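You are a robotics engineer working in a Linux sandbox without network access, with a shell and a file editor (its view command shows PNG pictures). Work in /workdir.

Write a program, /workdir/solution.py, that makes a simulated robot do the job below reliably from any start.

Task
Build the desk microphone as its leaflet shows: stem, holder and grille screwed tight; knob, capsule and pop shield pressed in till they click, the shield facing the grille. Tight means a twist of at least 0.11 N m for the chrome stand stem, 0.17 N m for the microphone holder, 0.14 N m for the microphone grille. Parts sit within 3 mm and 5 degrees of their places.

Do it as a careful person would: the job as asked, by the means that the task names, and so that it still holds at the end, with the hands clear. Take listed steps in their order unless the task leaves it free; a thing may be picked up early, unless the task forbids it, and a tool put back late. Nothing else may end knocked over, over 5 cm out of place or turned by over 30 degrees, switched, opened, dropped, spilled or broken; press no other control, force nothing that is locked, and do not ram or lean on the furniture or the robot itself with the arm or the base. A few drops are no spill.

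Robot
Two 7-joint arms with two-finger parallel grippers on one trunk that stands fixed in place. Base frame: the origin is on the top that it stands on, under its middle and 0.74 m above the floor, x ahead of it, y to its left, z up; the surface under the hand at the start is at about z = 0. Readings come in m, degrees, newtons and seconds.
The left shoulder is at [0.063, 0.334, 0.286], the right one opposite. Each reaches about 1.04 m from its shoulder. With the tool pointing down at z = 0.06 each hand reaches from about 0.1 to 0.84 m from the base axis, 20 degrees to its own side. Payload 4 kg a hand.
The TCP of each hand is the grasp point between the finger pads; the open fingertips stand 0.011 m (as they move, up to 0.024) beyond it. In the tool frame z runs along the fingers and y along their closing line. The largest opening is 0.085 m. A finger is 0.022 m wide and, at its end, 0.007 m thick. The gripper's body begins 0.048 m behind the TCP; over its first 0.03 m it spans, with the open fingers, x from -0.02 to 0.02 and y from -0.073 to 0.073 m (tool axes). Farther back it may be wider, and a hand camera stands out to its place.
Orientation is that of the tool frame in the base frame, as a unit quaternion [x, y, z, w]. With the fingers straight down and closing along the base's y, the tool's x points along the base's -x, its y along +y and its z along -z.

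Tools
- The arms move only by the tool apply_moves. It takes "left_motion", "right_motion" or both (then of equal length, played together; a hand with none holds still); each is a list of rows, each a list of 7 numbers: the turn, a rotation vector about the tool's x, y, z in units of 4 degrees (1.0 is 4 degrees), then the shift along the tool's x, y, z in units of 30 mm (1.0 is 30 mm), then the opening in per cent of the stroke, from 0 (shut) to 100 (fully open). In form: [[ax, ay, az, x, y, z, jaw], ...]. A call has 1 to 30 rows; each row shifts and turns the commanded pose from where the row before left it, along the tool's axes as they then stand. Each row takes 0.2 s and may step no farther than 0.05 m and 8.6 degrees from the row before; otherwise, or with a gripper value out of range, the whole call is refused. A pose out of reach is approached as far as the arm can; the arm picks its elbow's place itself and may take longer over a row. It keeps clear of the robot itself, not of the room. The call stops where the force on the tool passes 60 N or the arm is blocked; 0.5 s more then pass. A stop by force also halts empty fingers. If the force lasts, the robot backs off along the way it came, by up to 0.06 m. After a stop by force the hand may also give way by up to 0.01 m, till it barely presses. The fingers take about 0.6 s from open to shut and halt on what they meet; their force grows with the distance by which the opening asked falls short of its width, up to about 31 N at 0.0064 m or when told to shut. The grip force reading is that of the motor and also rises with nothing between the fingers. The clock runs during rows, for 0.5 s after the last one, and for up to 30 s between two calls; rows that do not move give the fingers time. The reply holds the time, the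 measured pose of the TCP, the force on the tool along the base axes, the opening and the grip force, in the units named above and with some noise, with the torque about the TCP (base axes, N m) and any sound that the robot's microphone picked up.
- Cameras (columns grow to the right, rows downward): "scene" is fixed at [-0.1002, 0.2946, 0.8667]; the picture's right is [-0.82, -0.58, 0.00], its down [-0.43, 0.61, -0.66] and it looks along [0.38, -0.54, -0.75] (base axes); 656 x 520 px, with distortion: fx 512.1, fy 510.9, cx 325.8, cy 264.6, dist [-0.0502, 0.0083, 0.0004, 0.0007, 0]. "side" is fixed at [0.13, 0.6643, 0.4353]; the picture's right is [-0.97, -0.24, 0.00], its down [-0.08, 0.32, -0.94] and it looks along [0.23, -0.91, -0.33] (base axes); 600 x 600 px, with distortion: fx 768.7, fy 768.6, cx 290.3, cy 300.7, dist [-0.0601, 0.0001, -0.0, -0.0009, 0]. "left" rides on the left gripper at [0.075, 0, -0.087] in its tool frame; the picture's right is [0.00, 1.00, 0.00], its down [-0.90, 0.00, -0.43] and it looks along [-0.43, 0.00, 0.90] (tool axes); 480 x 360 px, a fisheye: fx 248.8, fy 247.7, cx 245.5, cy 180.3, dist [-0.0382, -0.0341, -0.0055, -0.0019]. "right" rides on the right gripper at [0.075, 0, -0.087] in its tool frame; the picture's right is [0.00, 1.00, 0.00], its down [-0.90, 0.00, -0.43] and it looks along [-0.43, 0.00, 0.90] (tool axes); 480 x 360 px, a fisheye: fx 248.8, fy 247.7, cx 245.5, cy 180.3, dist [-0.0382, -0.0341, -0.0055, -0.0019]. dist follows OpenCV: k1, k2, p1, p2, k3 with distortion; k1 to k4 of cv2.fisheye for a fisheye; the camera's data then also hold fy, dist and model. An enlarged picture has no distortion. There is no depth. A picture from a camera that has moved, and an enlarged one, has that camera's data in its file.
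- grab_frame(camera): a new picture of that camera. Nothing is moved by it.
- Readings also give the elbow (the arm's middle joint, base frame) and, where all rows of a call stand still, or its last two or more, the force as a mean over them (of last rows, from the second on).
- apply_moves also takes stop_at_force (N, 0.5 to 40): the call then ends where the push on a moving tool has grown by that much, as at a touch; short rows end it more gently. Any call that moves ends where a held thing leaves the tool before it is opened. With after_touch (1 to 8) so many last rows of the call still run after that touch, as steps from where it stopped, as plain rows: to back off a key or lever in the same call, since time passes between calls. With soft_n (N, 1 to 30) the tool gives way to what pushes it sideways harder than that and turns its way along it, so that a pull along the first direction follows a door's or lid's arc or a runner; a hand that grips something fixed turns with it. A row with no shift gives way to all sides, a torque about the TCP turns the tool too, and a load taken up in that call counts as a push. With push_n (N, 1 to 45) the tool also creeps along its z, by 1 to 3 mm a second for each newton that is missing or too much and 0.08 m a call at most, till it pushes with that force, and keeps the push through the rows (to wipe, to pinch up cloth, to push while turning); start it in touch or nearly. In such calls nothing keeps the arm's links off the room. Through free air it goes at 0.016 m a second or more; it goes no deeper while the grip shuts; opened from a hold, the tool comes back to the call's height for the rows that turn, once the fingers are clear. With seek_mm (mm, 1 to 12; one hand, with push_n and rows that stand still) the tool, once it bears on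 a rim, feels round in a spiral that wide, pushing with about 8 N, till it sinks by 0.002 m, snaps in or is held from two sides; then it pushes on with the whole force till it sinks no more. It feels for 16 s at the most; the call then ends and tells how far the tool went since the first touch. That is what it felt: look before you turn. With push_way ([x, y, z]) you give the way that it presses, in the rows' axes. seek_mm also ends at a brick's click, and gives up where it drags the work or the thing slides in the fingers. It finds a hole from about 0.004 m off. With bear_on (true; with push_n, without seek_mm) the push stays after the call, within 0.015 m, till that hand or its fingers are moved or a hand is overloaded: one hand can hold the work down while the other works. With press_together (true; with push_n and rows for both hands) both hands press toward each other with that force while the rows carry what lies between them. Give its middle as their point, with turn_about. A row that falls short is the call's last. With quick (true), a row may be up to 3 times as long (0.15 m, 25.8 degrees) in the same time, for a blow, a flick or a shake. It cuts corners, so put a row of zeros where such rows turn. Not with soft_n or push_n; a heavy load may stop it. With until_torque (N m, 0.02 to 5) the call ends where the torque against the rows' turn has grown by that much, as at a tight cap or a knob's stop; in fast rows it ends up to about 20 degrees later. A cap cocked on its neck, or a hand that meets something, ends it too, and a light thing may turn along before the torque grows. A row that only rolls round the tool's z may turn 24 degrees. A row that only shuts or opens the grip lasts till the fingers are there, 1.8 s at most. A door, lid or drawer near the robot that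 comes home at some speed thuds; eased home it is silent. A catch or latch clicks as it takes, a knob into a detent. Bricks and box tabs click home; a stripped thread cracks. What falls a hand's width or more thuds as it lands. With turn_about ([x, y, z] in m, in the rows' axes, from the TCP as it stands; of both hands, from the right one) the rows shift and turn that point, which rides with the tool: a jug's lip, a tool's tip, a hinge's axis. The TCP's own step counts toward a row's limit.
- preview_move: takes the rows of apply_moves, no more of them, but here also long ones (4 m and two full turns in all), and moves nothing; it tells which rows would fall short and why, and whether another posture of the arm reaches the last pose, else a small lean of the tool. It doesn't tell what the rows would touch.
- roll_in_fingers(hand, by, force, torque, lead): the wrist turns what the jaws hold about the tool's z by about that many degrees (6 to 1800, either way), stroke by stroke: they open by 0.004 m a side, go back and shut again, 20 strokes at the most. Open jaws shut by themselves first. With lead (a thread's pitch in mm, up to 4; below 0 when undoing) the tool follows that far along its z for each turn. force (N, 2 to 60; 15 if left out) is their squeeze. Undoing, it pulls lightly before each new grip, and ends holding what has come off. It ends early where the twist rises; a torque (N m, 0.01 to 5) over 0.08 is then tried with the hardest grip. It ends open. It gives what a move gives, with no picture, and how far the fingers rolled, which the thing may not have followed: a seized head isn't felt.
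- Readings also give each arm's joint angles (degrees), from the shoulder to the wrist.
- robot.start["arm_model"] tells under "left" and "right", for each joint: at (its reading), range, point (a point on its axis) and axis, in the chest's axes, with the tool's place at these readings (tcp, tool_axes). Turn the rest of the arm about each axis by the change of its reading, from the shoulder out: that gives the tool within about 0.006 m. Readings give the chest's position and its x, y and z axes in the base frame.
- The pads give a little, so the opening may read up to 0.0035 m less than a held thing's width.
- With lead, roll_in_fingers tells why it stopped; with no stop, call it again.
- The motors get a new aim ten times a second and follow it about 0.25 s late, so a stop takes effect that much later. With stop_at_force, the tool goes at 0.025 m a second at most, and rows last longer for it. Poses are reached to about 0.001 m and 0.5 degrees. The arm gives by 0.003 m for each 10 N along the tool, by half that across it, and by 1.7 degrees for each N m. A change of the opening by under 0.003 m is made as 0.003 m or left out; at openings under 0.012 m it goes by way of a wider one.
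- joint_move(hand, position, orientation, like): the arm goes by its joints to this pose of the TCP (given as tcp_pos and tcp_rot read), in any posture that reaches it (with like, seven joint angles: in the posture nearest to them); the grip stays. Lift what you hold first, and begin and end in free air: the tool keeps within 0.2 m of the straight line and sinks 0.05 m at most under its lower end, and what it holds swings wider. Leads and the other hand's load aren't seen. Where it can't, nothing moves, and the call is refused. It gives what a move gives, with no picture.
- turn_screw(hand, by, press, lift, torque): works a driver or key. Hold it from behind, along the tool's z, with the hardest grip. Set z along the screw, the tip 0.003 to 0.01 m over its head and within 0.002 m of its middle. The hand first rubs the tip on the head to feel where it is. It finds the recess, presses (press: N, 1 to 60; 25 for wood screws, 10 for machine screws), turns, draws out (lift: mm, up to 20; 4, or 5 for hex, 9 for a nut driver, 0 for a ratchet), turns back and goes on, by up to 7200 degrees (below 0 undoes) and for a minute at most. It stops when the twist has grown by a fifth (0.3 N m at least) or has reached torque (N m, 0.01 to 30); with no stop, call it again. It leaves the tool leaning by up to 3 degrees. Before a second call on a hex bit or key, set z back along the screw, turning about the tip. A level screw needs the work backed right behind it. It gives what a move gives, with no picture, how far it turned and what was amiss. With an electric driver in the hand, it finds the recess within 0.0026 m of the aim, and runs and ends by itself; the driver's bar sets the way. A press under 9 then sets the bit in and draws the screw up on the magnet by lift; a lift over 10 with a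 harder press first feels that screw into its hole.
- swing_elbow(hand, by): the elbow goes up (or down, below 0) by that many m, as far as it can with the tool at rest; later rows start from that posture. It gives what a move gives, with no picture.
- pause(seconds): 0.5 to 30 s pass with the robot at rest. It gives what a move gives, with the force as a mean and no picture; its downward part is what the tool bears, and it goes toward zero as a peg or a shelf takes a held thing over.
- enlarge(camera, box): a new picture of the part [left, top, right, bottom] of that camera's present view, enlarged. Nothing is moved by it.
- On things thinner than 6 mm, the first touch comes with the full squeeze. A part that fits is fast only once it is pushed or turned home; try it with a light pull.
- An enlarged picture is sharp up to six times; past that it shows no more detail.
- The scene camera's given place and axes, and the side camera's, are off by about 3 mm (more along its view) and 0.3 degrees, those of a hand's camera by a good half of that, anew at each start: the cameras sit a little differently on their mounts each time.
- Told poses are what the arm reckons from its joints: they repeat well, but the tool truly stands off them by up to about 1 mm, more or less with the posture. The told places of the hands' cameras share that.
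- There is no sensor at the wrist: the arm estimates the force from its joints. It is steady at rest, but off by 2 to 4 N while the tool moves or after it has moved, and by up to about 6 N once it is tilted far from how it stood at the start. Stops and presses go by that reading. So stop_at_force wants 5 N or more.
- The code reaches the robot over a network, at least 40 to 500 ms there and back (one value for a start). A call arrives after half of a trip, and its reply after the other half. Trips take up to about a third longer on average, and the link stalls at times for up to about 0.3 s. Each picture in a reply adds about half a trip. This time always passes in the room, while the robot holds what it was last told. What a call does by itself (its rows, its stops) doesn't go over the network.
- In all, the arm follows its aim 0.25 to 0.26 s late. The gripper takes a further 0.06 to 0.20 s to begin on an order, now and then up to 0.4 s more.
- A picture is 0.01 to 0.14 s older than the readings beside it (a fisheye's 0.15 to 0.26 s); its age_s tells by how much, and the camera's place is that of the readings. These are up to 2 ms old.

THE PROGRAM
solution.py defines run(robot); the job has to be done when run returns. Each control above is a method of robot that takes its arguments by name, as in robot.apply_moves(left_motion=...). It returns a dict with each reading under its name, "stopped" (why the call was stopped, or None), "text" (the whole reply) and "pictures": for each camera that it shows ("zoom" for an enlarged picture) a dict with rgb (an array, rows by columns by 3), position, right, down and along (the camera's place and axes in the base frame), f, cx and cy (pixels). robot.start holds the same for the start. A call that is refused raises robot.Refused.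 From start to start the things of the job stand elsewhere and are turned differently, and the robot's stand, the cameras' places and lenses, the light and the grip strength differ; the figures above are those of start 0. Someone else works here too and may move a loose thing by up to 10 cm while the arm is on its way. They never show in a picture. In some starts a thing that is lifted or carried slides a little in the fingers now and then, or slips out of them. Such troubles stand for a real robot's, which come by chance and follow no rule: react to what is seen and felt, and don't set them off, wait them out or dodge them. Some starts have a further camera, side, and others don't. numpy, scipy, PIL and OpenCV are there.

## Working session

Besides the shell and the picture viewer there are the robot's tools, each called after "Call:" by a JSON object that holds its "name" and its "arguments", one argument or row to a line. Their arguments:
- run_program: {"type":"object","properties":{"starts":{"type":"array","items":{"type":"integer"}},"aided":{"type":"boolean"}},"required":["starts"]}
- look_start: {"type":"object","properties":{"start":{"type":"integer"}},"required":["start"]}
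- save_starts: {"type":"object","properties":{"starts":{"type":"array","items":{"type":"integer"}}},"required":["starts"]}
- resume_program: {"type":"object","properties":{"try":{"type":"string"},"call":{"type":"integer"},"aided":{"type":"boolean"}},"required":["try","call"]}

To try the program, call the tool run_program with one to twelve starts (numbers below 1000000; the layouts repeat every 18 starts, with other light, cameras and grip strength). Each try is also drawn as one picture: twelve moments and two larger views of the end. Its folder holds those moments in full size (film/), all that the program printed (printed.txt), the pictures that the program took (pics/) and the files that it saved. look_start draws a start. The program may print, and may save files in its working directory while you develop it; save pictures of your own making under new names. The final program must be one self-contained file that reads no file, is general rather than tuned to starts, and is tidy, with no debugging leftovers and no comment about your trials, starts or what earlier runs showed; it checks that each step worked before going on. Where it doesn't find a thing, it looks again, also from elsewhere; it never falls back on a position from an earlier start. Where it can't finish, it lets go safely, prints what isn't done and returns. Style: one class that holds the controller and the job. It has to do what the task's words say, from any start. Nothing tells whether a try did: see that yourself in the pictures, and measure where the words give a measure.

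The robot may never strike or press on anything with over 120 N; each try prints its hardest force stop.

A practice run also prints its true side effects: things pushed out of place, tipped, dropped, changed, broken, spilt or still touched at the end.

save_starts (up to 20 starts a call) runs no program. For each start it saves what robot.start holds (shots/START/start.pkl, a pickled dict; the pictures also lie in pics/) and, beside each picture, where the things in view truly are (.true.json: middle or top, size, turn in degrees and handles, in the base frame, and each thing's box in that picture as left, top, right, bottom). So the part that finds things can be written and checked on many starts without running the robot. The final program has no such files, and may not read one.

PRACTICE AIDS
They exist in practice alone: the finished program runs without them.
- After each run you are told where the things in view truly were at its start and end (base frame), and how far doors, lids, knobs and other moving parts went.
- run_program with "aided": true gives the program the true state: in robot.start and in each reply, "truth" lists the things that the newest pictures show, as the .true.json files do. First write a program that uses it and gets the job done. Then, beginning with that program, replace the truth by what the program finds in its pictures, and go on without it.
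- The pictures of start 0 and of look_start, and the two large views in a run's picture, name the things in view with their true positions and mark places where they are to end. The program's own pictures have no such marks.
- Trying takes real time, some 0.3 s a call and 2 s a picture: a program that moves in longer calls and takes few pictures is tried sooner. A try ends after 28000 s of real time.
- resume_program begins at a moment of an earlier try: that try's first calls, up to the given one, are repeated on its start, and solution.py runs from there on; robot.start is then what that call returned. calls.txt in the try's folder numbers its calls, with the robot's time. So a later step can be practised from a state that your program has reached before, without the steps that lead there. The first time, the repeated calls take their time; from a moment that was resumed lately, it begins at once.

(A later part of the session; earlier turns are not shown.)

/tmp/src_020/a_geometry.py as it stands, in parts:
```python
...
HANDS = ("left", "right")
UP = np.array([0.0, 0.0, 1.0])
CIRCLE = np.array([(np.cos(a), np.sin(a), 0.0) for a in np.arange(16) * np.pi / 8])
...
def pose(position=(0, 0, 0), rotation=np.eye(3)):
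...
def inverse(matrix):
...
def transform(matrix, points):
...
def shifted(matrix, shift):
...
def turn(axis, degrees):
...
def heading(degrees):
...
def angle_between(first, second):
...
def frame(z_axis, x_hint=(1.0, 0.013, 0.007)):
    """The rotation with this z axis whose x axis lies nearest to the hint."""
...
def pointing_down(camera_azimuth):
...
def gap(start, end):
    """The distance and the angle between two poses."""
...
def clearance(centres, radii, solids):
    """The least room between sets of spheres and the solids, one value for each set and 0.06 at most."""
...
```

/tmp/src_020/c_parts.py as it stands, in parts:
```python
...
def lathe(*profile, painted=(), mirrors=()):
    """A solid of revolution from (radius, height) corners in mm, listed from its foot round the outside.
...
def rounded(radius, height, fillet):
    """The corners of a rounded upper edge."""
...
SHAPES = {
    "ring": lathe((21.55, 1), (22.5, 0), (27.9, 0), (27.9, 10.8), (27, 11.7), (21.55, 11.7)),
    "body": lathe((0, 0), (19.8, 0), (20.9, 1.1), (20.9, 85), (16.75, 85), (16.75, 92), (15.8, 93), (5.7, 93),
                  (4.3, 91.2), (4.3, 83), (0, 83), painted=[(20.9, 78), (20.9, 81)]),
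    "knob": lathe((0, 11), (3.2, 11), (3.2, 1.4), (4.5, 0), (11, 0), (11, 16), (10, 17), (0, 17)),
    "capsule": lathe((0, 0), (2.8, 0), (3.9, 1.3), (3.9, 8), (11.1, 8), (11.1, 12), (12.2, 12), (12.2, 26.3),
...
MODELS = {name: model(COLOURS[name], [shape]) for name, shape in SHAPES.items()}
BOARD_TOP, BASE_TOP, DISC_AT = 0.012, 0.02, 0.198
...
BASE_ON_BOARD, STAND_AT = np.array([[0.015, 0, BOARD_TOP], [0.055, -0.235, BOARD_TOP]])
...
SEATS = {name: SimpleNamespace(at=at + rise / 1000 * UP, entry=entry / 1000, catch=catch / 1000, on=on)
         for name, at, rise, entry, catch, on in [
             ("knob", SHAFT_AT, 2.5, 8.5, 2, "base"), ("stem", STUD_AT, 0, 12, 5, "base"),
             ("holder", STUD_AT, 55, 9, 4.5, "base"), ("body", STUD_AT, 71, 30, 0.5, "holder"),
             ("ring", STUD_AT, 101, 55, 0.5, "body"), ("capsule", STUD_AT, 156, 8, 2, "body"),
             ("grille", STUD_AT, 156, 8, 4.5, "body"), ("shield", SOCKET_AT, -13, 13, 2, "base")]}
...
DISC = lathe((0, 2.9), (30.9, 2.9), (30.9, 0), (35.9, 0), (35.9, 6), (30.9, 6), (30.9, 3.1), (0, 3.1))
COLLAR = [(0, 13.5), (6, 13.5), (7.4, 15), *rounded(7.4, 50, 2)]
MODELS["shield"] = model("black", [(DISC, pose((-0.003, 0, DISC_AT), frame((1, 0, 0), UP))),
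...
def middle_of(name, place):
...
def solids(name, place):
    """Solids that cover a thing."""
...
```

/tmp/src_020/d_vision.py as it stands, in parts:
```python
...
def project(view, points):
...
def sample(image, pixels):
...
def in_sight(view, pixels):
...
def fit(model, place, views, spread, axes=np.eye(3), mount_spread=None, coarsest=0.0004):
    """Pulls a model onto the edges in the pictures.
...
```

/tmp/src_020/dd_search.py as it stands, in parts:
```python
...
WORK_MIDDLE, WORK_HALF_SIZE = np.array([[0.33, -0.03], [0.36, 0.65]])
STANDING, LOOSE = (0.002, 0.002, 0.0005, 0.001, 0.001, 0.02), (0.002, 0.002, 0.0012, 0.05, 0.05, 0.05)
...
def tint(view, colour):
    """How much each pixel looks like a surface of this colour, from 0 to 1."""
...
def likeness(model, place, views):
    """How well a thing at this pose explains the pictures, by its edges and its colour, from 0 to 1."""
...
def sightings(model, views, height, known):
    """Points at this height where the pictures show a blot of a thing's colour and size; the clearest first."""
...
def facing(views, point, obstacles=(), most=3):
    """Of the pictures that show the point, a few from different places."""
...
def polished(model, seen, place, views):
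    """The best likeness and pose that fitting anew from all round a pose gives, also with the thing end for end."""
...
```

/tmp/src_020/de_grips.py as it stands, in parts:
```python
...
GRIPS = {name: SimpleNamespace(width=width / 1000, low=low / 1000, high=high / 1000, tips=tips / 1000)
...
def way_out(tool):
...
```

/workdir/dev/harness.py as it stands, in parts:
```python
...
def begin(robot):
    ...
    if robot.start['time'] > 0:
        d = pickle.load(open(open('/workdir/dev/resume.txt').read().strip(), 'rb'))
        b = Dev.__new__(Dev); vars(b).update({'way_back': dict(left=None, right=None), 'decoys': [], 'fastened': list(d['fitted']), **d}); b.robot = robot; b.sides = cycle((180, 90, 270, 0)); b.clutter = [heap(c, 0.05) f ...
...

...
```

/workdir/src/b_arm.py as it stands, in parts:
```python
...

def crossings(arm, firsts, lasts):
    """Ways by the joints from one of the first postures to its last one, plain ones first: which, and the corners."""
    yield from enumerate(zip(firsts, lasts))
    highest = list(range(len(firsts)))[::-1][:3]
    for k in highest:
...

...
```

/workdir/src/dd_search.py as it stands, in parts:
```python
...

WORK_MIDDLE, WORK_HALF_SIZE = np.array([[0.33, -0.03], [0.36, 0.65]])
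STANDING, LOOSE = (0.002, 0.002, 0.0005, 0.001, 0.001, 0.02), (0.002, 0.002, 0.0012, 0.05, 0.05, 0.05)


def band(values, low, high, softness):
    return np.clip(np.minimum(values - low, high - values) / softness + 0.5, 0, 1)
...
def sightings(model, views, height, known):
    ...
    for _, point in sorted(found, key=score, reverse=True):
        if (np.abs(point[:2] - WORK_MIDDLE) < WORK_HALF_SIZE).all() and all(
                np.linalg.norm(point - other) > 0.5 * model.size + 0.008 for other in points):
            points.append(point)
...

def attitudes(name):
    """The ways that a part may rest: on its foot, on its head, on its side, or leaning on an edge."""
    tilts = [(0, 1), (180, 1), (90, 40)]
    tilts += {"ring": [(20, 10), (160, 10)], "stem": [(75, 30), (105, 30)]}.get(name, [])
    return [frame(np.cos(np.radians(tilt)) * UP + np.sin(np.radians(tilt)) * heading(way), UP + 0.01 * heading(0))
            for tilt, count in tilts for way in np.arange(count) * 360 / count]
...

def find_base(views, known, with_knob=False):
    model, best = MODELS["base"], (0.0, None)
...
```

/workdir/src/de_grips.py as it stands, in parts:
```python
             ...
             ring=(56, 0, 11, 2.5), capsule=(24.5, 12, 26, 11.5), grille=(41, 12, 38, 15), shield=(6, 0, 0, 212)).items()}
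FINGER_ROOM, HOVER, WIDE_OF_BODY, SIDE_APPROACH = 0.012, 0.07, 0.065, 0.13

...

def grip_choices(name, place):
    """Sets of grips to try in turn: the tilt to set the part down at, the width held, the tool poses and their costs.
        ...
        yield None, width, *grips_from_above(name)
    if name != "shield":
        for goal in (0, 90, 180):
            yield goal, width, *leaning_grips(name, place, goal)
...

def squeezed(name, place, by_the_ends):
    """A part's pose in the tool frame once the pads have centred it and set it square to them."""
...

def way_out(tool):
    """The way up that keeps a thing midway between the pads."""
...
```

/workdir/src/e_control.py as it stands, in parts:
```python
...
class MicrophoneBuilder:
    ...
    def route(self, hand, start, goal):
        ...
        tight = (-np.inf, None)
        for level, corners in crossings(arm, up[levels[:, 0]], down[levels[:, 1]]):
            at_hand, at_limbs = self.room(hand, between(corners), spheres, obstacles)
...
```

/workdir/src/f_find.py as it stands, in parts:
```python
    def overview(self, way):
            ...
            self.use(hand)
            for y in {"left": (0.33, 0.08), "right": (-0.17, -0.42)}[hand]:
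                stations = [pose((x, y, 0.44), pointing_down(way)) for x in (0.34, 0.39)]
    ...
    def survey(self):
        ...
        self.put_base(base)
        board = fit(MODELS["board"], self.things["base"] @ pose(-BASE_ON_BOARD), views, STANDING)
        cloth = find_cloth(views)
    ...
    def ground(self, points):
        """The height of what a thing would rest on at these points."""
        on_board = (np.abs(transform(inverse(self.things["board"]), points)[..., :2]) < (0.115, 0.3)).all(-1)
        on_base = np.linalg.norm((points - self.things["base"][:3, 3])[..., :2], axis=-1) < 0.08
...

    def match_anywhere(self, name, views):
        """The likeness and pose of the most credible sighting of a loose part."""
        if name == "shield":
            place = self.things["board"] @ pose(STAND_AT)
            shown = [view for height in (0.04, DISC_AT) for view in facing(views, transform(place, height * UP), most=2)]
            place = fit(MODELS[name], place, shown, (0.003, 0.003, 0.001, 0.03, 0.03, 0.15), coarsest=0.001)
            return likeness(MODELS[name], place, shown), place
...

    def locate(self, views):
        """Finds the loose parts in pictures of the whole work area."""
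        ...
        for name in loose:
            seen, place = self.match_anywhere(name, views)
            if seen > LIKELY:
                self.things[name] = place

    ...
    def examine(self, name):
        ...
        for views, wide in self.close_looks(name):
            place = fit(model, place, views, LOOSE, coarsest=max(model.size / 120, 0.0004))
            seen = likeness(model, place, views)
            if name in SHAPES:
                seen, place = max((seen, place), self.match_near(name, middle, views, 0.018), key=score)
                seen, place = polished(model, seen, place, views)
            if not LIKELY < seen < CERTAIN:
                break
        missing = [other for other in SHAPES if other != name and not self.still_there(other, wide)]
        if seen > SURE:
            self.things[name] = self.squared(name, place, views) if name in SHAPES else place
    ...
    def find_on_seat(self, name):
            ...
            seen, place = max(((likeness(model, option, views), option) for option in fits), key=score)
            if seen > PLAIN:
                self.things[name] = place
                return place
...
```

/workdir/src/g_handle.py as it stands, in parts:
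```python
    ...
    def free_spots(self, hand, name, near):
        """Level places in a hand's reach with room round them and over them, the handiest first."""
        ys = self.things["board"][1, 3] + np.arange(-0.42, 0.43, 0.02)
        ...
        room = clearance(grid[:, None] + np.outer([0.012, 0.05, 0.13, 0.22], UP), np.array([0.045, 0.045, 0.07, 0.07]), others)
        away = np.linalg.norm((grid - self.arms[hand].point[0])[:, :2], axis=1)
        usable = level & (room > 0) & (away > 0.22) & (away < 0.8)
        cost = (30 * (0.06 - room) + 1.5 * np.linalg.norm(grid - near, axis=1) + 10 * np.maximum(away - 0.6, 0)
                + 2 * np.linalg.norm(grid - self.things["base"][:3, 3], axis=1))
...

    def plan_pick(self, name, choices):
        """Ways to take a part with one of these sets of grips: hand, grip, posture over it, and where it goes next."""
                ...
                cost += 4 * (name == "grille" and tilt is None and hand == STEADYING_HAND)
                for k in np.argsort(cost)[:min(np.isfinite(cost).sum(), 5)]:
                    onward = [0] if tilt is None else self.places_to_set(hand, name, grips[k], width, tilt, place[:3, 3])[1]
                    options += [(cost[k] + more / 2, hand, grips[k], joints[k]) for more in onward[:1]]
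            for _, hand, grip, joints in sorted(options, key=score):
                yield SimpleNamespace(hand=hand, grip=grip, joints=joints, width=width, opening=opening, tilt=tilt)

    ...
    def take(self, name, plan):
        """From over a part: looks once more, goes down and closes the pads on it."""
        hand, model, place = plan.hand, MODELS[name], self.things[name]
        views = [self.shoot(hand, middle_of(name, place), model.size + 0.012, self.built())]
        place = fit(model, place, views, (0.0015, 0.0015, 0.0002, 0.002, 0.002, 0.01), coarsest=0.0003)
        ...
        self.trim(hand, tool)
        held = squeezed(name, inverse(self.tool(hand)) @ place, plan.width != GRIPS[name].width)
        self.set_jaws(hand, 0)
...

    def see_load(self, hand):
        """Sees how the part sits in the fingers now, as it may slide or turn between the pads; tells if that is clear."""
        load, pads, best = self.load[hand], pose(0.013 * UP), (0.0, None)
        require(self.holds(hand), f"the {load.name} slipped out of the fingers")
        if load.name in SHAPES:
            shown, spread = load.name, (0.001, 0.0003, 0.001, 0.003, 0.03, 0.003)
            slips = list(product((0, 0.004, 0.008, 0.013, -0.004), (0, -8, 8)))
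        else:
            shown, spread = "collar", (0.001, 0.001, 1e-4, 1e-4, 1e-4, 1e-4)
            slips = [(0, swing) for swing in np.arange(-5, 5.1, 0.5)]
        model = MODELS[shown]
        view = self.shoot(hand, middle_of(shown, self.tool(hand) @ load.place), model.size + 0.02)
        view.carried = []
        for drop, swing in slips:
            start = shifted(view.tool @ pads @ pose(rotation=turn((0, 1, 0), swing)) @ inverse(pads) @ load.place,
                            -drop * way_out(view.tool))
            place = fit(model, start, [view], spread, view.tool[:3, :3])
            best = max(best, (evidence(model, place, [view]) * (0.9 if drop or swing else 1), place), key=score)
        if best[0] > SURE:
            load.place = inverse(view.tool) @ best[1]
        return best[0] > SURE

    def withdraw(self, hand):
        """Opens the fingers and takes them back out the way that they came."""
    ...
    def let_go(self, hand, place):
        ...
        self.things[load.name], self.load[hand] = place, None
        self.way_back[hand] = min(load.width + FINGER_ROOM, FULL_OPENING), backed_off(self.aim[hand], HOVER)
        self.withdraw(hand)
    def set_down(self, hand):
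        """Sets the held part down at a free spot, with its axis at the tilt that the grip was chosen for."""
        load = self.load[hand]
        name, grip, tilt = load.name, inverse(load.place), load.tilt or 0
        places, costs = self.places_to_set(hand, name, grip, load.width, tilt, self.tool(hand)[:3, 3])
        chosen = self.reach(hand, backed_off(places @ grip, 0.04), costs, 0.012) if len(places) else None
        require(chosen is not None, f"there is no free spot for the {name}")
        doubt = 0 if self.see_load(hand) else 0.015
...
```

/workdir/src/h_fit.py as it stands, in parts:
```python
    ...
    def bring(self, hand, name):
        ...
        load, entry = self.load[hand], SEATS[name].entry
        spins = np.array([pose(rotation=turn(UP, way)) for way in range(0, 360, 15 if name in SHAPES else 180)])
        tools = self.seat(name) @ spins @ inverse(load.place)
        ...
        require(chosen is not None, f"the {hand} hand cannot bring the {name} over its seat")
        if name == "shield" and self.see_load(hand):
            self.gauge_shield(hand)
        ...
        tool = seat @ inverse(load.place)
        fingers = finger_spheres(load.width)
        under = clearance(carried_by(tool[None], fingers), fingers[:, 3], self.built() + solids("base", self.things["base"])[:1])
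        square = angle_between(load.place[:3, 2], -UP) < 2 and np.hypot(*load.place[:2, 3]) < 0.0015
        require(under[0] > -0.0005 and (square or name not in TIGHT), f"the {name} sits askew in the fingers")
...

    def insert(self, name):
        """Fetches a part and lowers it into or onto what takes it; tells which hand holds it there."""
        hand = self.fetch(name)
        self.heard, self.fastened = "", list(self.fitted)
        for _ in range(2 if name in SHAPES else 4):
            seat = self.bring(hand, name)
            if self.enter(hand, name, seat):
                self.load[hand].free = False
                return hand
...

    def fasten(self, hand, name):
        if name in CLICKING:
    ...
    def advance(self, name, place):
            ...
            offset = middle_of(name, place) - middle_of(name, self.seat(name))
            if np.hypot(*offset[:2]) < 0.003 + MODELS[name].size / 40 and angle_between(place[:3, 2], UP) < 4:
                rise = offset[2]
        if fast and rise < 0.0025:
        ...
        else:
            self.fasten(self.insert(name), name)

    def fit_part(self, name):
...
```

View /tmp/a.png

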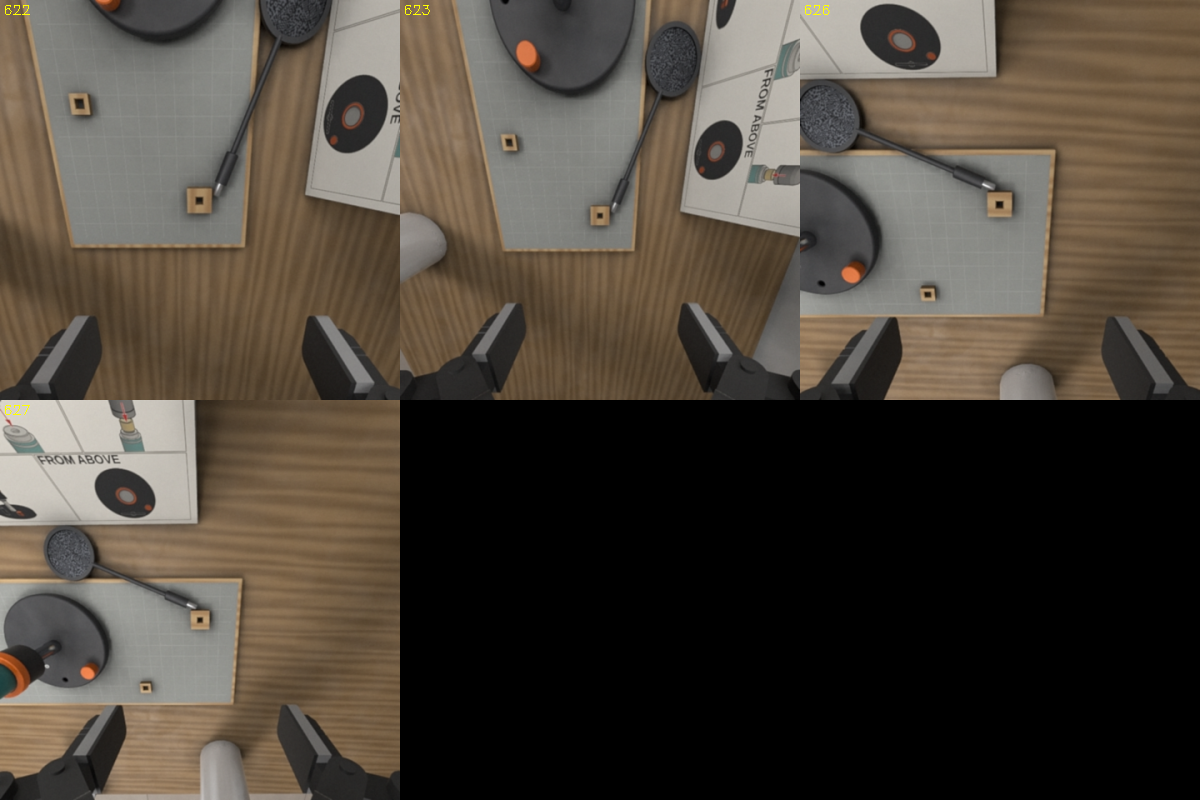

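```bash
cd /workdir && python3 - <<'EOF'
import sys; sys.path.insert(0,'/workdir/dev')
from ed import *
# models
cut('src/c_parts.py','COLLAR = [','MODELS["board"]','''COLLAR = [(6, 13.5), (7.4, 15), *rounded(7.4, 50, 2)]
MODELS["shield"] = model("black", [(DISC, pose((-0.003, 0, DISC_AT), frame((1, 0, 0), UP))),
                                   lathe((0, 13.5), *COLLAR, (3.4, 50), (3.4, 162), (0, 162))], middle=(0, 0, 0.117))
MODELS["collar"] = model("black", [lathe((0, 0), (2.8, 0), (3.9, 1.3), (3.9, 13.5), *COLLAR, (0, 50))], middle=(0, 0, 0.032))
MODELS["disc"] = model("black", [DISC], inside=0.025 * CIRCLE + 0.003 * UP)
''')
# search
sub('src/dd_search.py','WORK_MIDDLE, WORK_HALF_SIZE = np.array([[0.33, -0.03], [0.36, 0.65]])\n','''IN_REACH, TABLE, ROUND_THE_BOARD = np.array([[(-0.1, -1.0), (0.7, 0.63)], [(-0.39, -0.85), (0.39, 0.62)],
                                             [(-0.26, -0.44), (0.26, 0.44)]])
''')
sub('src/dd_search.py','''def band(values''','''def within(points, area):
    return ((points[..., :2] > area[0]) & (points[..., :2] < area[1])).all(-1)


def band(values''')
sub('src/dd_search.py','''        if (np.abs(point[:2] - WORK_MIDDLE) < WORK_HALF_SIZE).all() and all(
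                np.linalg.norm(point - other) > 0.5 * model.size + 0.008 for other in points):''','''        if within(point, IN_REACH) and all(np.linalg.norm(point - other) > 0.5 * model.size + 0.008 for other in points):''')
sub('src/dd_search.py','''    tilts = [(0, 1), (180, 1), (90, 40)]
    tilts += {"ring": [(20, 10), (160, 10)], "stem": [(75, 30), (105, 30)]}.get(name, [])
''','''    tilts = [(0, 1), (12, 6), (25, 10), (45, 16)] if name == "disc" else [(0, 1), (180, 1), (90, 40)]
    tilts += {"ring": [(20, 10), (160, 10)], "stem": [(75, 30), (105, 30)]}.get(name, [])
''')
sub('src/dd_search.py','''def find_base(views''','''def spun_shield(place, views, ways=(0, 20, -20, 40, -40, 60, -60, 80, -80)):
    """The likeness and pose of a shield whose rod is at about this place, whichever way its disc faces."""
    model, spread = MODELS["shield"], (0.003, 0.003, 0.0015, 0.03, 0.03, 0.15)
    fits = [fit(model, place @ pose(rotation=turn(UP, way)), views, spread, place[:3, :3], coarsest=0.001) for way in ways]
    return max(((likeness(model, option, views), option) for option in fits), key=score)


def whole_shield(disc, views):
    """The likeness and pose of a fallen shield, from its disc and the dark line that leads away from it."""
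    turns = np.array([disc[:3, :3] @ frame(heading(way) + np.radians(pitch) * UP, UP)
                      for way in np.arange(0, 360, 0.75) for pitch in range(-12, 13, 2)])
    places = np.array([pose(middle_of("disc", disc) - DISC_AT * rotation[:, 2], rotation) for rotation in turns])
    stripes = carried_by(places, np.array([(0, y, z) for y in (0, -0.013, 0.013) for z in np.linspace(0.018, 0.12, 12)]))
    darkness = np.zeros(len(places))
    for view in views:
        pixels = project(view, stripes)
        if in_sight(view, pixels).any():
            dark = sample(tint(view, "black"), pixels).reshape(-1, 3, 12)
            darkness += (in_sight(view, pixels).reshape(-1, 3, 12).all(1) * (dark[:, 0] - dark[:, 1:].max(1))).sum(1)
    tried = []
    for place in places[np.argsort(-darkness)[:200]]:
        if len(tried) < 3 and all(gap(place, other)[1] > 5 for other in tried):
            tried.append(place)
    return max((spun_shield(place, facing_shield(views, place), [0]) for place in tried), key=score)


def find_base(views''')
sub('src/dd_search.py','''def attitudes(name):''','''def facing_shield(views, place):
    return [view for height in (0.04, DISC_AT) for view in facing(views, transform(place, height * UP), most=2)]


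def attitudes(name):''')
cut('src/f_find.py','    def match_anywhere(self','    def locate(self','''    def candidates(self, name, views):
        """Yields the likeness and pose of each thing that may be this loose part, and whether it was seen from one side only."""
        if name == "shield":
            for place in (self.things["board"] @ pose(STAND_AT), self.seat(name)):
                yield *spun_shield(place, facing_shield(views, place)), False
        mark, tried = name if name in SHAPES else "disc", []
        blinds = self.known(name, "board", "wall", "base") + self.robot_solids("left", alone=True)
        for masks in (self.known(name, "board", "wall"), self.known(name, "board", "wall", "base")):
            points = sightings(MODELS[mark], views, 0.006 + 0.7 * min(MODELS[mark].lathes[0][0].profile.max(0)), masks)
            points = [point for point in points if within(transform(inverse(self.things["board"]), point), TABLE)
                      and all(np.linalg.norm(point - other) > 0.005 for other in tried)]
            for point, shown in [(point, shown) for point in points[:20] if (shown := facing(views, point, blinds))][:7]:
                tried.append(point)
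                seen, place = self.match_near(mark, point, shown, 0.012 + 0.5 * MODELS[mark].size)
                if seen > LIKELY:
                    yield *((seen, place) if name in SHAPES else whole_shield(place, views)), len(shown) < 2

    def match_anywhere(self, name, views):
        """The pose of the most credible sighting of a loose part, or None."""
        best = (0.0, None)
        for seen, place, one_sided in self.candidates(name, views):
            if seen > LIKELY:
                astray = not within(transform(inverse(self.things["board"]), middle_of(name, place)), ROUND_THE_BOARD)
                best = max(best, (seen * 0.7 ** (astray + one_sided + 2 * self.doubts(name, place)), place), key=score)
            if best[0] > CERTAIN:
                break
        return best[1]

''')
sub('src/f_find.py','''            seen, place = self.match_anywhere(name, views)
            if seen > LIKELY:
                self.things[name] = place''','''            place = self.match_anywhere(name, views)
            if place is not None:
                self.things[name] = place''')
sub('src/f_find.py','''"right": (-0.17, -0.42)}[hand]''','''"right": (-0.17, -0.42, -0.7)[:2 + ("board" in self.things)]}[hand]''')
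sub('src/f_find.py','''            place = fit(model, place, views, LOOSE, coarsest=max(model.size / 120, 0.0004))
            seen = likeness(model, place, views)
            if name in SHAPES:
                seen, place = max((seen, place), self.match_near(name, middle, views, 0.018), key=score)
                seen, place = polished(model, seen, place, views)
''','''            if name in SHAPES:
                place = fit(model, place, views, LOOSE)
                seen, place = max((likeness(model, place, views), place), self.match_near(name, middle, views, 0.018), key=score)
                seen, place = polished(model, seen, place, views)
            else:
                seen, place = spun_shield(place, views)
''')
sub('src/f_find.py','''            if seen > PLAIN:
''','''            if name == "shield":
                seen, place = spun_shield(place, views)
            if seen > PLAIN:
''')
sub('src/f_find.py','''on_board = (np.abs(transform(inverse(self.things["board"]), points)[..., :2]) < (0.115, 0.3)).all(-1)''','''on_board = within(transform(inverse(self.things["board"]), points), [(-0.115, -0.3), (0.115, 0.3)])''')
# grips
sub('src/de_grips.py','FINGER_ROOM, HOVER, WIDE_OF_BODY, SIDE_APPROACH = 0.012, 0.07, 0.065, 0.13','FINGER_ROOM, HOVER, WIDE_OF_BODY, SIDE_APPROACH, COLLAR_WIDTH = 0.012, 0.07, 0.065, 0.13, 0.0148')
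sub('src/de_grips.py','''def grip_choices(name''','''def grips_on_the_collar(place):
    """Tool poses in the frame of a fallen shield that hold its collar, slanting from its head, and their costs."""
    found = []
    for lean in (-75, -60, -45, 45, 60, 75):
        rotation = pointing_down(0) @ turn((0, 1, 0), lean)
        side = np.sign(rotation[0, 2])
        corner = rotation @ [PAD_HALF_WIDTH * np.sign(rotation[0, 0]) * side, 0, fingertip(COLLAR_WIDTH)]
        heights, depths = (a.ravel() for a in np.meshgrid([0.038, 0.043], [0.005, 0.0065, 0.009]))
        tools = np.array([pose([side * depth, 0, height] - corner, rotation) for height, depth in zip(heights, depths)])
        tools, costs = all_round(place, tools, 200 * (0.009 - depths) + 100 * (heights - 0.038))
        clear = clearance(carried_by(tools, PALM), PALM[:, 3], solids("shield", pose())) > 0.008
        found.append((tools[clear], costs[clear]))
    return [np.concatenate(column) for column in zip(*found)]


def grip_choices(name''')
sub('src/de_grips.py','''    if name != "shield":
        for goal''','''    if name == "shield":
        yield 0, COLLAR_WIDTH, *grips_on_the_collar(place)
    else:
        for goal''')
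cut('src/de_grips.py','def squeezed(name','def way_out','''def squeezed(name, place):
    """A part's pose in the tool frame once the pads have centred it and set it square to them."""
    by_the_ends = abs(place[1, 2]) > 0.7
    rotation = frame(place[:3, 2] * ([0, 1, 0] if by_the_ends else [1, 0, 1]), place[:3, 0])
    middle = MODELS[name if name in SHAPES else "collar" if abs(place[2, 2]) < 0.9 else "shield"].middle
    return pose(transform(place, middle) * [1, 0, 1] - rotation @ middle, rotation)


''')
sub('src/de_grips.py','''    middle = MODELS[name if name in SHAPES else "collar" if abs(place[2, 2]) < 0.9 else "shield"].middle
    return pose(transform(place, middle) * [1, 0, 1] - rotation @ middle, rotation)
''','''    return pose(middle_of(name, place) * [1, 0, 1] - rotation @ MODELS[name].middle, rotation)
''')
# handling
sub('src/g_handle.py','''        away = np.linalg.norm((grid - self.arms[hand].point[0])[:, :2], axis=1)
        usable = level & (room > 0) & (away > 0.22) & (away < 0.8)
        cost = (30 * (0.06 - room) + 1.5 * np.linalg.norm(grid - near, axis=1) + 10 * np.maximum(away - 0.6, 0)''','''        aways = {side: np.linalg.norm((grid - arm.point[0])[:, :2], axis=1) for side, arm in self.arms.items()}
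        usable = level & (room > 0) & np.any([(away > 0.28) & (away < 0.68) for away in aways.values()], 0)
        cost = (30 * (0.06 - room) + 1.5 * np.linalg.norm(grid - near, axis=1) + 10 * np.maximum(aways[hand] - 0.6, 0)''')
sub('src/g_handle.py','''"""Level places in a hand's reach with room round them and over them, the handiest first."""''','''"""Level places with room round them and over them, the handiest for this hand first."""''')
sub('src/g_handle.py','''    def plan_pick(self''','''    def spins_on_seat(self, hand, name, grip, width, tilt):
        """The turns about its axis that a part may have on its seat, and their costs for this hand and grip."""
        ways = np.arange(0, 360, 15)
        if name == "shield":
            ways = ways[np.abs(wrapped(2 * ways)) <= (0 if tilt is None else 120)]
        spins = np.array([pose(rotation=turn(UP, way)) for way in ways])
        tools, spheres = self.seat(name) @ spins @ grip, hand_spheres(width + FINGER_ROOM)
        others = self.obstacles(hand, name, *(["base", *self.fitted] if name in SHAPES else []), alone=True)
        room = clearance(carried_by(tools, spheres), spheres[:, 3], others)
        joints, costs = self.best_postures(hand, tools, alone=True)
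        costs += np.where(room > 0.003, 60 * (0.06 - room) + np.abs(joints[:, 6] + 40) / 60, np.inf)
        return spins, costs + 5 * (name == "shield" and tilt is None) * (ways > 0)

    def onward_cost(self, hand, name, grip, width, tilt):
        """What it costs this hand to take a part in this grip to where it goes next."""
        if tilt is None or name == "shield":
            return self.spins_on_seat(hand, name, grip, width, tilt)[1].min()
        return self.places_to_set(hand, name, grip, width, tilt, self.things[name][:3, 3])[1].min(initial=np.inf)

    def plan_pick(self''')
sub('src/g_handle.py','''                for k in np.argsort(cost)[:min(np.isfinite(cost).sum(), 5)]:
                    onward = [0] if tilt is None else self.places_to_set(hand, name, grips[k], width, tilt, place[:3, 3])[1]
                    options += [(cost[k] + more / 2, hand, grips[k], joints[k]) for more in onward[:1]]
            for _, hand, grip, joints in sorted(options, key=score):
                yield SimpleNamespace(hand=hand, grip=grip, joints=joints, width=width, opening=opening, tilt=tilt)''','''                options += [(cost[k] + self.onward_cost(hand, name, grips[k], width, tilt) / 2, hand, grips[k], joints[k])
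                            for k in np.argsort(cost)[:8] if np.isfinite(cost[k])]
            for cost, hand, grip, joints in sorted(options, key=score):
                if np.isfinite(cost):
                    yield SimpleNamespace(hand=hand, grip=grip, joints=joints, width=width, opening=opening, tilt=tilt)''')
sub('src/g_handle.py','''        hand, model, place = plan.hand, MODELS[name], self.things[name]
        views = [self.shoot(hand, middle_of(name, place), model.size + 0.012, self.built())]''','''        hand, place = plan.hand, self.things[name]
        model = MODELS["collar" if plan.width == COLLAR_WIDTH else name]
        views = [self.shoot(hand, transform(place, model.middle), model.size + 0.012, self.built())]''')
sub('src/g_handle.py','held = squeezed(name, inverse(self.tool(hand)) @ place, plan.width != GRIPS[name].width)','held = squeezed(name, inverse(self.tool(hand)) @ place)')
cut('src/g_handle.py','    def see_load(self','    def withdraw(self','''    def see_load(self, hand):
        """Sees how the part sits in the fingers now, as it may slide or turn between the pads; tells if that is clear."""
        load, pads, best = self.load[hand], pose(0.013 * UP), (0.0, None)
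        require(self.holds(hand), f"the {load.name} slipped out of the fingers")
        model, spread = MODELS[load.name if load.name in SHAPES else "collar"], (0.001, 0.0003, 0.001, 0.003, 0.03, 0.003)
        view = self.shoot(hand, transform(self.tool(hand) @ load.place, model.middle), model.size + 0.02)
        view.carried, down = [], -way_out(view.tool)
        slips = list(product(np.outer((0, 0.004, 0.008, 0.013, -0.004), down), (0, -8, 8)))
        rare_slips = list(product([view.tool[:3, :3] @ (x, 0, z) for x, z in product(np.arange(-0.012, 0.013, 0.004), repeat=2)],
                                  (0, -12, 12)))
        if load.name == "shield" and load.tilt is None:
            spread, rare_slips = (0.001, 0.001, 1e-4, 1e-4, 1e-4, 1e-4), [(0, swing) for swing in np.arange(-12, 12.1, 0.5)]
            slips = [(0, swing) for swing in np.arange(-5, 5.1, 0.5)]
        for options in (slips, rare_slips):
            for shift, swing in options if best[0] < CERTAIN else ():
                start = shifted(view.tool @ pads @ pose(rotation=turn((0, 1, 0), swing)) @ inverse(pads) @ load.place, shift)
                place = fit(model, start, [view], spread, view.tool[:3, :3])
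                best = max(best, (evidence(model, place, [view]) * (0.9 if np.any(shift) or swing else 1), place), key=score)
        if best[0] > SURE:
            load.place = inverse(view.tool) @ best[1]
        return best[0] > SURE

''')
sub('src/g_handle.py','''        self.way_back[hand] = min(load.width + FINGER_ROOM, FULL_OPENING), backed_off(self.aim[hand], HOVER)''','''        retreat = backed_off if load.name in SHAPES else drawn_back
        self.way_back[hand] = min(load.width + FINGER_ROOM, FULL_OPENING), retreat(self.aim[hand], HOVER)''')
sub('src/g_handle.py','''        name, grip, tilt = load.name, inverse(load.place), load.tilt or 0
''','''        name, grip, tilt = load.name, inverse(load.place), load.tilt or 0
        if name == "shield":
            return self.let_go(hand, self.feed(hand, name))
''')
sub('src/g_handle.py','''"""Sets the held part down at a free spot, with its axis at the tilt that the grip was chosen for."""''','''"""Sets the held part down at a free spot, at the tilt that its grip was chosen for; the shield in its socket."""''')
cut('src/h_fit.py','        spins = np.array([pose(rotation=turn(UP, way)) for way in range(0, 360, 15 if','        chosen = self.reach','''        spins, costs = self.spins_on_seat(hand, name, inverse(load.place), load.width, load.tilt)
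        tools = self.seat(name) @ spins @ inverse(load.place)
''')
sub('src/h_fit.py','if name == "shield" and self.see_load(hand):','if name == "shield" and load.tilt is None and self.see_load(hand):')
cut('src/h_fit.py','        fingers = finger_spheres(load.width)\n','        square = ','''        pads = finger_spheres(load.width)
        pads = pads[pads[:, 2] > 0]
        under = clearance(carried_by((self.seat(name) @ spins[chosen] @ inverse(load.place))[None], pads), pads[:, 3],
                          self.built() + solids("base", self.things["base"])[:1])
''')
cut('src/h_fit.py','    def insert(self','    def fasten(self','''    def feed(self, hand, name):
        """Lowers the held part into or onto what takes it; tells the pose that it is to have there."""
        for _ in range(2 if name in SHAPES else 4):
            seat = self.bring(hand, name)
            if self.enter(hand, name, seat):
                self.load[hand].free = False
                return seat
            self.lift(hand, SEATS[name].entry + 0.04 - self.rise(hand, seat))
        require(False, f"the {name} does not find its way in")

''')
sub('src/h_fit.py','''            self.fasten(self.insert(name), name)
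''','''            self.heard, self.fastened = "", list(self.fitted)
            hand = self.fetch(name)
            self.feed(hand, name)
            self.fasten(hand, name)
''')
sub('src/h_fit.py','''            if np.hypot(*offset[:2]) < 0.003 + MODELS[name].size / 40 and angle_between(place[:3, 2], UP) < 4:
''','''            faces = name in SHAPES or abs(angle_between(place[:3, 1], self.seat(name)[:3, 0]) - 90) < 4
            if faces and np.hypot(*offset[:2]) < 0.003 + MODELS[name].size / 40 and angle_between(place[:3, 2], UP) < 4:
''')
# straight carrying
sub('src/b_arm.py','''def crossings(arm, firsts, lasts):
    """Ways by the joints from one of the first postures to its last one, plain ones first: which, and the corners."""
    yield from enumerate(zip(firsts, lasts))
''','''def straightened(arm, first, last):
    """Postures from one to another that keep the tool on the straight line, if the arm can do that."""
    seeds = np.linspace(first, last, int(np.abs(last - first).max() / 30) + 2)
    tools = forward(arm, seeds)[0]
    tools[:, :3, 3] = np.linspace(tools[0, :3, 3], tools[-1, :3, 3], len(seeds))
    joints, reached = solve_joints(arm, tools, seeds)
    sound = reached.all() and np.isfinite(strain(arm, joints[1:-1])).all() and np.abs(np.diff(joints, axis=0)).max() < 55
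    return joints if sound else (first, last)


def crossings(arm, firsts, lasts, straight):
    """Ways by the joints from one of the first postures to its last one, plain ones first: which, and the corners."""
    for k, ends in enumerate(zip(firsts, lasts)):
        if straight:
            yield k, straightened(arm, *ends)
        yield k, ends
''')
sub('src/e_control.py','crossings(arm, up[levels[:, 0]], down[levels[:, 1]])','crossings(arm, up[levels[:, 0]], down[levels[:, 1]], bool(self.load[hand]))')
EOF
cat > /tmp/a6.py <<'EOF'
import sys; sys.path.insert(0,'/workdir/dev')
from show import *
import time
ims=[]
for run,ck,ranges in (('021_start11','trouble557',[(558,578),(592,618)]),('018_start6',None,[(835,870),(880,905)])):
    b=builder(run,ck) if ck else builder('021_start6','grille')
    b.things.pop('shield',None); b.load=dict(left=None,right=None); b.decoys=[]
    allv=shots(run)
    print([v.call for v in allv if v.tag=='survey' and v.call>500][::4])
    for lo,hi in ranges:
        vs=[v for v in allv if lo<=v.call<=hi and v.tag=='survey']
        for v in vs: v.robot=b.robot_solids('left',alone=True)
        t=time.time()
        for seen,place,one in b.candidates('shield',vs):
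            print('  %.2f'%seen,middle_of('shield',place),'tilt %.1f'%angle_between(place[:3,2],UP),'roll %.1f'%angle_between(place[:3,0],UP),one,'%.1f s'%(time.time()-t))
        P=b.match_anywhere('shield',vs)
        if P is None: continue
        ims+= [draw(v,MODELS['shield'],P,spacing=0.004) for v in facing_shield(vs,P)[1:3]]
    b.things['shield']=P; pickle.dump(P,open(f'/tmp/P_{run}.pkl','wb'))
    t=time.time()
    for p,_ in zip(b.plan_pick('shield',grip_choices('shield',P)),range(3)):
        sp,c=b.spins_on_seat(p.hand,'shield',p.grip,p.width,p.tilt)
        print(p.hand,p.tilt,p.joints.round(),'lean %.0f'%angle_between(p.grip[:3,2],-UP),p.grip[:3,3]*1000,'cam',p.grip[2,0].round(2),c.round(1),'%.1f s'%(time.time()-t))
mont(ims,4,300)
EOF
python3 /tmp/a6.py
```

```text
[561, 567, 575, 582, 590, 596, 602, 611, 617, 632, 638, 645, 651, 657, 663, 672, 678, 684, 690, 698, 704, 710, 719, 725, 731, 737, 744, 750, 759, 767, 773, 782, 788, 794, 800, 808, 814, 820, 829, 835, 841, 847, 854, 860, 866, 872, 881, 887, 894, 902, 908, 914, 922, 928, 934, 943, 949, 955, 961, 968, 974, 980, 986, 995, 1001, 1007, 1013, 1021, 1030, 1038, 1044, 1053, 1059, 1065, 1071, 1078, 1084, 1090, 1096, 1105, 1111, 1117, 1123, 1131]
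  0.07 [ 0.378 -0.285  0.129] tilt 1.8 roll 88.2 False 1.0 s
  0.24 [ 0.272 -0.046  0.136] tilt 0.8 roll 89.5 False 1.8 s
  0.42 [ 0.439 -0.17   0.014] tilt 88.8 roll 7.5 False 3.6 s
  0.19 [ 0.433 -0.194  0.025] tilt 78.8 roll 40.9 False 5.1 s
  0.22 [ 0.46  -0.132  0.003] tilt 61.2 roll 56.7 False 10.6 s
  0.42 [ 0.439 -0.17   0.015] tilt 89.1 roll 7.4 False 12.5 s
  0.19 [0.433 0.03  0.04 ] tilt 91.5 roll 8.1 False 14.2 s
  0.17 [ 0.272 -0.147  0.019] tilt 59.6 roll 50.8 False 16.0 s
  0.19 [0.416 0.025 0.027] tilt 65.8 roll 54.4 False 17.6 s
  0.18 [ 0.359 -0.157 -0.006] tilt 39.0 roll 56.7 False 19.0 s
  0.16 [0.402 0.023 0.082] tilt 112.2 roll 29.2 True 20.2 s
  0.18 [0.289 0.064 0.023] tilt 71.4 roll 20.7 False 21.8 s
  0.16 [ 0.38  -0.288  0.127] tilt 2.1 roll 89.5 False 0.8 s
  0.10 [ 0.272 -0.05   0.135] tilt 1.2 roll 90.3 False 1.8 s
  0.50 [ 0.438 -0.169  0.017] tilt 90.6 roll 8.6 False 3.4 s
  0.21 [ 0.432 -0.187  0.036] tilt 87.8 roll 47.3 False 4.9 s
  0.20 [ 0.455 -0.129  0.019] tilt 73.3 roll 51.1 False 7.6 s
  0.23 [ 0.326 -0.068  0.132] tilt 149.1 roll 59.2 False 9.5 s
  0.50 [ 0.438 -0.169  0.017] tilt 90.9 roll 8.7 False 11.8 s
  0.22 [ 0.271 -0.135  0.037] tilt 74.6 roll 46.3 False 13.2 s
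  0.18 [0.408 0.035 0.05 ] tilt 89.9 roll 24.0 True 14.5 s
  0.16 [ 0.309 -0.162  0.004] tilt 47.2 roll 42.8 False 15.8 s
  0.17 [ 0.347 -0.058  0.128] tilt 145.4 roll 55.4 False 17.3 s
  0.19 [ 0.348 -0.102 -0.004] tilt 41.7 roll 48.7 True 18.5 s
  0.20 [ 0.272 -0.128  0.041] tilt 77.4 roll 42.4 False 20.0 s
[819, 825, 833, 840, 848, 854, 860, 869, 875, 881, 887, 894, 900, 906, 912, 921, 927, 933, 939, 947, 953, 959, 968, 974, 983, 991, 997, 1004, 1010, 1016, 1022, 1031, 1037, 1043, 1049, 1057, 1063, 1069, 1078, 1084, 1090, 1096, 1103, 1109, 1116, 1124, 1130, 1136, 1145, 1151, 1157, 1163, 1171, 1177, 1183, 1192, 1198, 1204, 1210, 1217, 1223, 1229, 1235, 1244, 1250, 1259, 1267, 1273, 1281, 1287, 1293, 1302, 1308, 1314, 1320, 1327, 1333, 1339, 1345, 1354, 1360, 1366, 1372, 1380, 1387, 1395, 1401, 1407, 1416, 1422, 1428, 1434, 1441, 1447, 1453, 1459, 1468, 1474, 1480, 1486, 1494, 1500, 1506, 1515, 1521, 1530, 1538, 1544, 1551, 1557, 1563, 1569, 1578, 1584, 1590, 1596, 1604, 1610, 1616, 1625, 1631, 1637, 1643, 1650, 1656, 1663, 1671, 1677, 1683, 1692, 1698, 1704, 1710, 1718, 1724, 1730, 1739, 1745, 1751, 1757, 1764, 1770, 1776, 1782, 1791, 1797, 1806, 1814, 1820, 1828, 1834, 1840, 1849, 1855, 1861, 1867, 1874, 1880, 1886, 1892, 1901, 1907, 1913, 1919, 1927, 1934, 1942, 1948, 1954, 1963, 1969, 1975, 1981, 1988, 1994, 2000, 2006, 2015, 2021, 2027, 2033, 2041]
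  0.06 [ 0.371 -0.286  0.129] tilt 2.3 roll 87.9 False 0.4 s
  0.18 [ 0.269 -0.049  0.136] tilt 0.4 roll 90.3 False 1.3 s
  0.49 [ 0.233 -0.397  0.011] tilt 87.3 roll 19.7 False 2.9 s
  0.47 [ 0.287 -0.374  0.081] tilt 129.6 roll 52.0 True 6.6 s
  0.21 [0.286 0.062 0.015] tilt 74.3 roll 16.4 False 10.5 s
  0.17 [0.432 0.005 0.027] tilt 67.0 roll 46.2 False 12.7 s
  0.20 [ 0.27  -0.151  0.024] tilt 64.0 roll 44.8 False 14.7 s
  0.19 [ 0.326 -0.166  0.012] tilt 55.6 roll 44.3 False 16.8 s
  0.17 [0.434 0.003 0.018] tilt 57.2 roll 47.2 False 19.0 s
  0.21 [ 0.317 -0.151 -0.007] tilt 32.3 roll 58.9 False 21.1 s
  0.20 [ 0.27  -0.151  0.024] tilt 64.1 roll 44.8 False 23.1 s
  0.11 [ 0.377 -0.287  0.129] tilt 2.6 roll 87.4 False 0.6 s
  0.13 [ 0.273 -0.048  0.135] tilt 1.6 roll 90.7 False 1.2 s
  0.51 [ 0.234 -0.398  0.021] tilt 89.8 roll 19.3 True 2.4 s
  0.17 [ 0.31 -0.07  0.01] tilt 81.9 roll 10.6 False 6.0 s
  0.18 [0.323 0.015 0.029] tilt 82.5 roll 10.3 False 8.4 s
  0.22 [ 0.272 -0.129  0.051] tilt 83.4 roll 46.1 False 9.9 s
  0.19 [ 0.352 -0.048  0.128] tilt 144.9 roll 55.2 False 11.7 s
  0.19 [ 0.347 -0.047  0.128] tilt 143.6 roll 53.9 False 13.6 s
  0.19 [0.402 0.031 0.072] tilt 111.1 roll 25.1 False 15.1 s
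left 0 [ 73.  60.   0.  53.  -0.  35. -20.] lean 60 [15.029  8.677 40.514] cam -0.87 [inf inf inf inf inf 6.7 inf inf 5.2 5.5 inf inf inf inf inf inf inf inf] 0.4 s
left 0 [  61.   65.  -35.   52. -134.  -41.  -44.] lean 60 [15.029  8.677 40.514] cam 0.87 [inf inf inf inf inf 7.  inf inf 5.4 5.5 inf inf inf inf inf inf inf inf] 0.4 s
left 0 [ 60.  61. -35.  73.  94.  29. -94.] lean 45 [13.688  7.903 47.249] cam -0.71 [inf inf inf inf inf 5.3 inf inf 4.8 4.8 inf inf 4.6 inf inf inf inf inf] 0.4 s
```

```bash
cd /workdir && cat > /tmp/a7.py <<'EOF'
import sys; sys.path.insert(0,'/workdir/dev')
from show import *
b=builder('021_start11','trouble557'); b.load=dict(left=None,right=None)
P=pickle.load(open('/tmp/P_021_start11.pkl','rb')); b.things['shield']=P
print(P, transform(P,[0,0,0.04]))
g,c=grips_on_the_collar(P); print(len(g))
for op in (0.0268,0.0208):
    sp=hand_spheres(COLLAR_WIDTH,op); T=P@g
    for n in ('board','leaflet','base','grille'): print(n,np.sort(clearance(carried_by(T,sp),sp[:,3],solids(n,b.things[n])))[::-1][[0,5,20,50]]*1000)
    g2,c2=b.free_grips('shield',COLLAR_WIDTH,op,g,c); print(len(g2))
    for hand in HANDS if len(g2) else ():
        J,cost=b.best_postures(hand,backed_off(P@g2,HOVER),alone=True); print(hand,cost.round(1))
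        print([round(b.onward_cost(hand,'shield',x,COLLAR_WIDTH,0),1) for x in g2])
EOF
python3 /tmp/a7.py
```

```text
[[ 0.144  0.924  0.353  0.397]
 [-0.043 -0.351  0.936 -0.278]
 [ 0.989 -0.15  -0.011  0.018]
 [ 0.     0.     0.     1.   ]] [ 0.411 -0.241  0.018]
122
board [-0.843 -0.906 -1.826 -4.98 ]
leaflet [60. 60. 60. 60.]
base [60. 60. 60. 60.]
grille [60. 60. 60. 60.]
0
board [-0.957 -1.013 -1.7   -5.003]
leaflet [60. 60. 60. 60.]
base [60. 60. 60. 60.]
grille [60. 60. 60. 60.]
0
```

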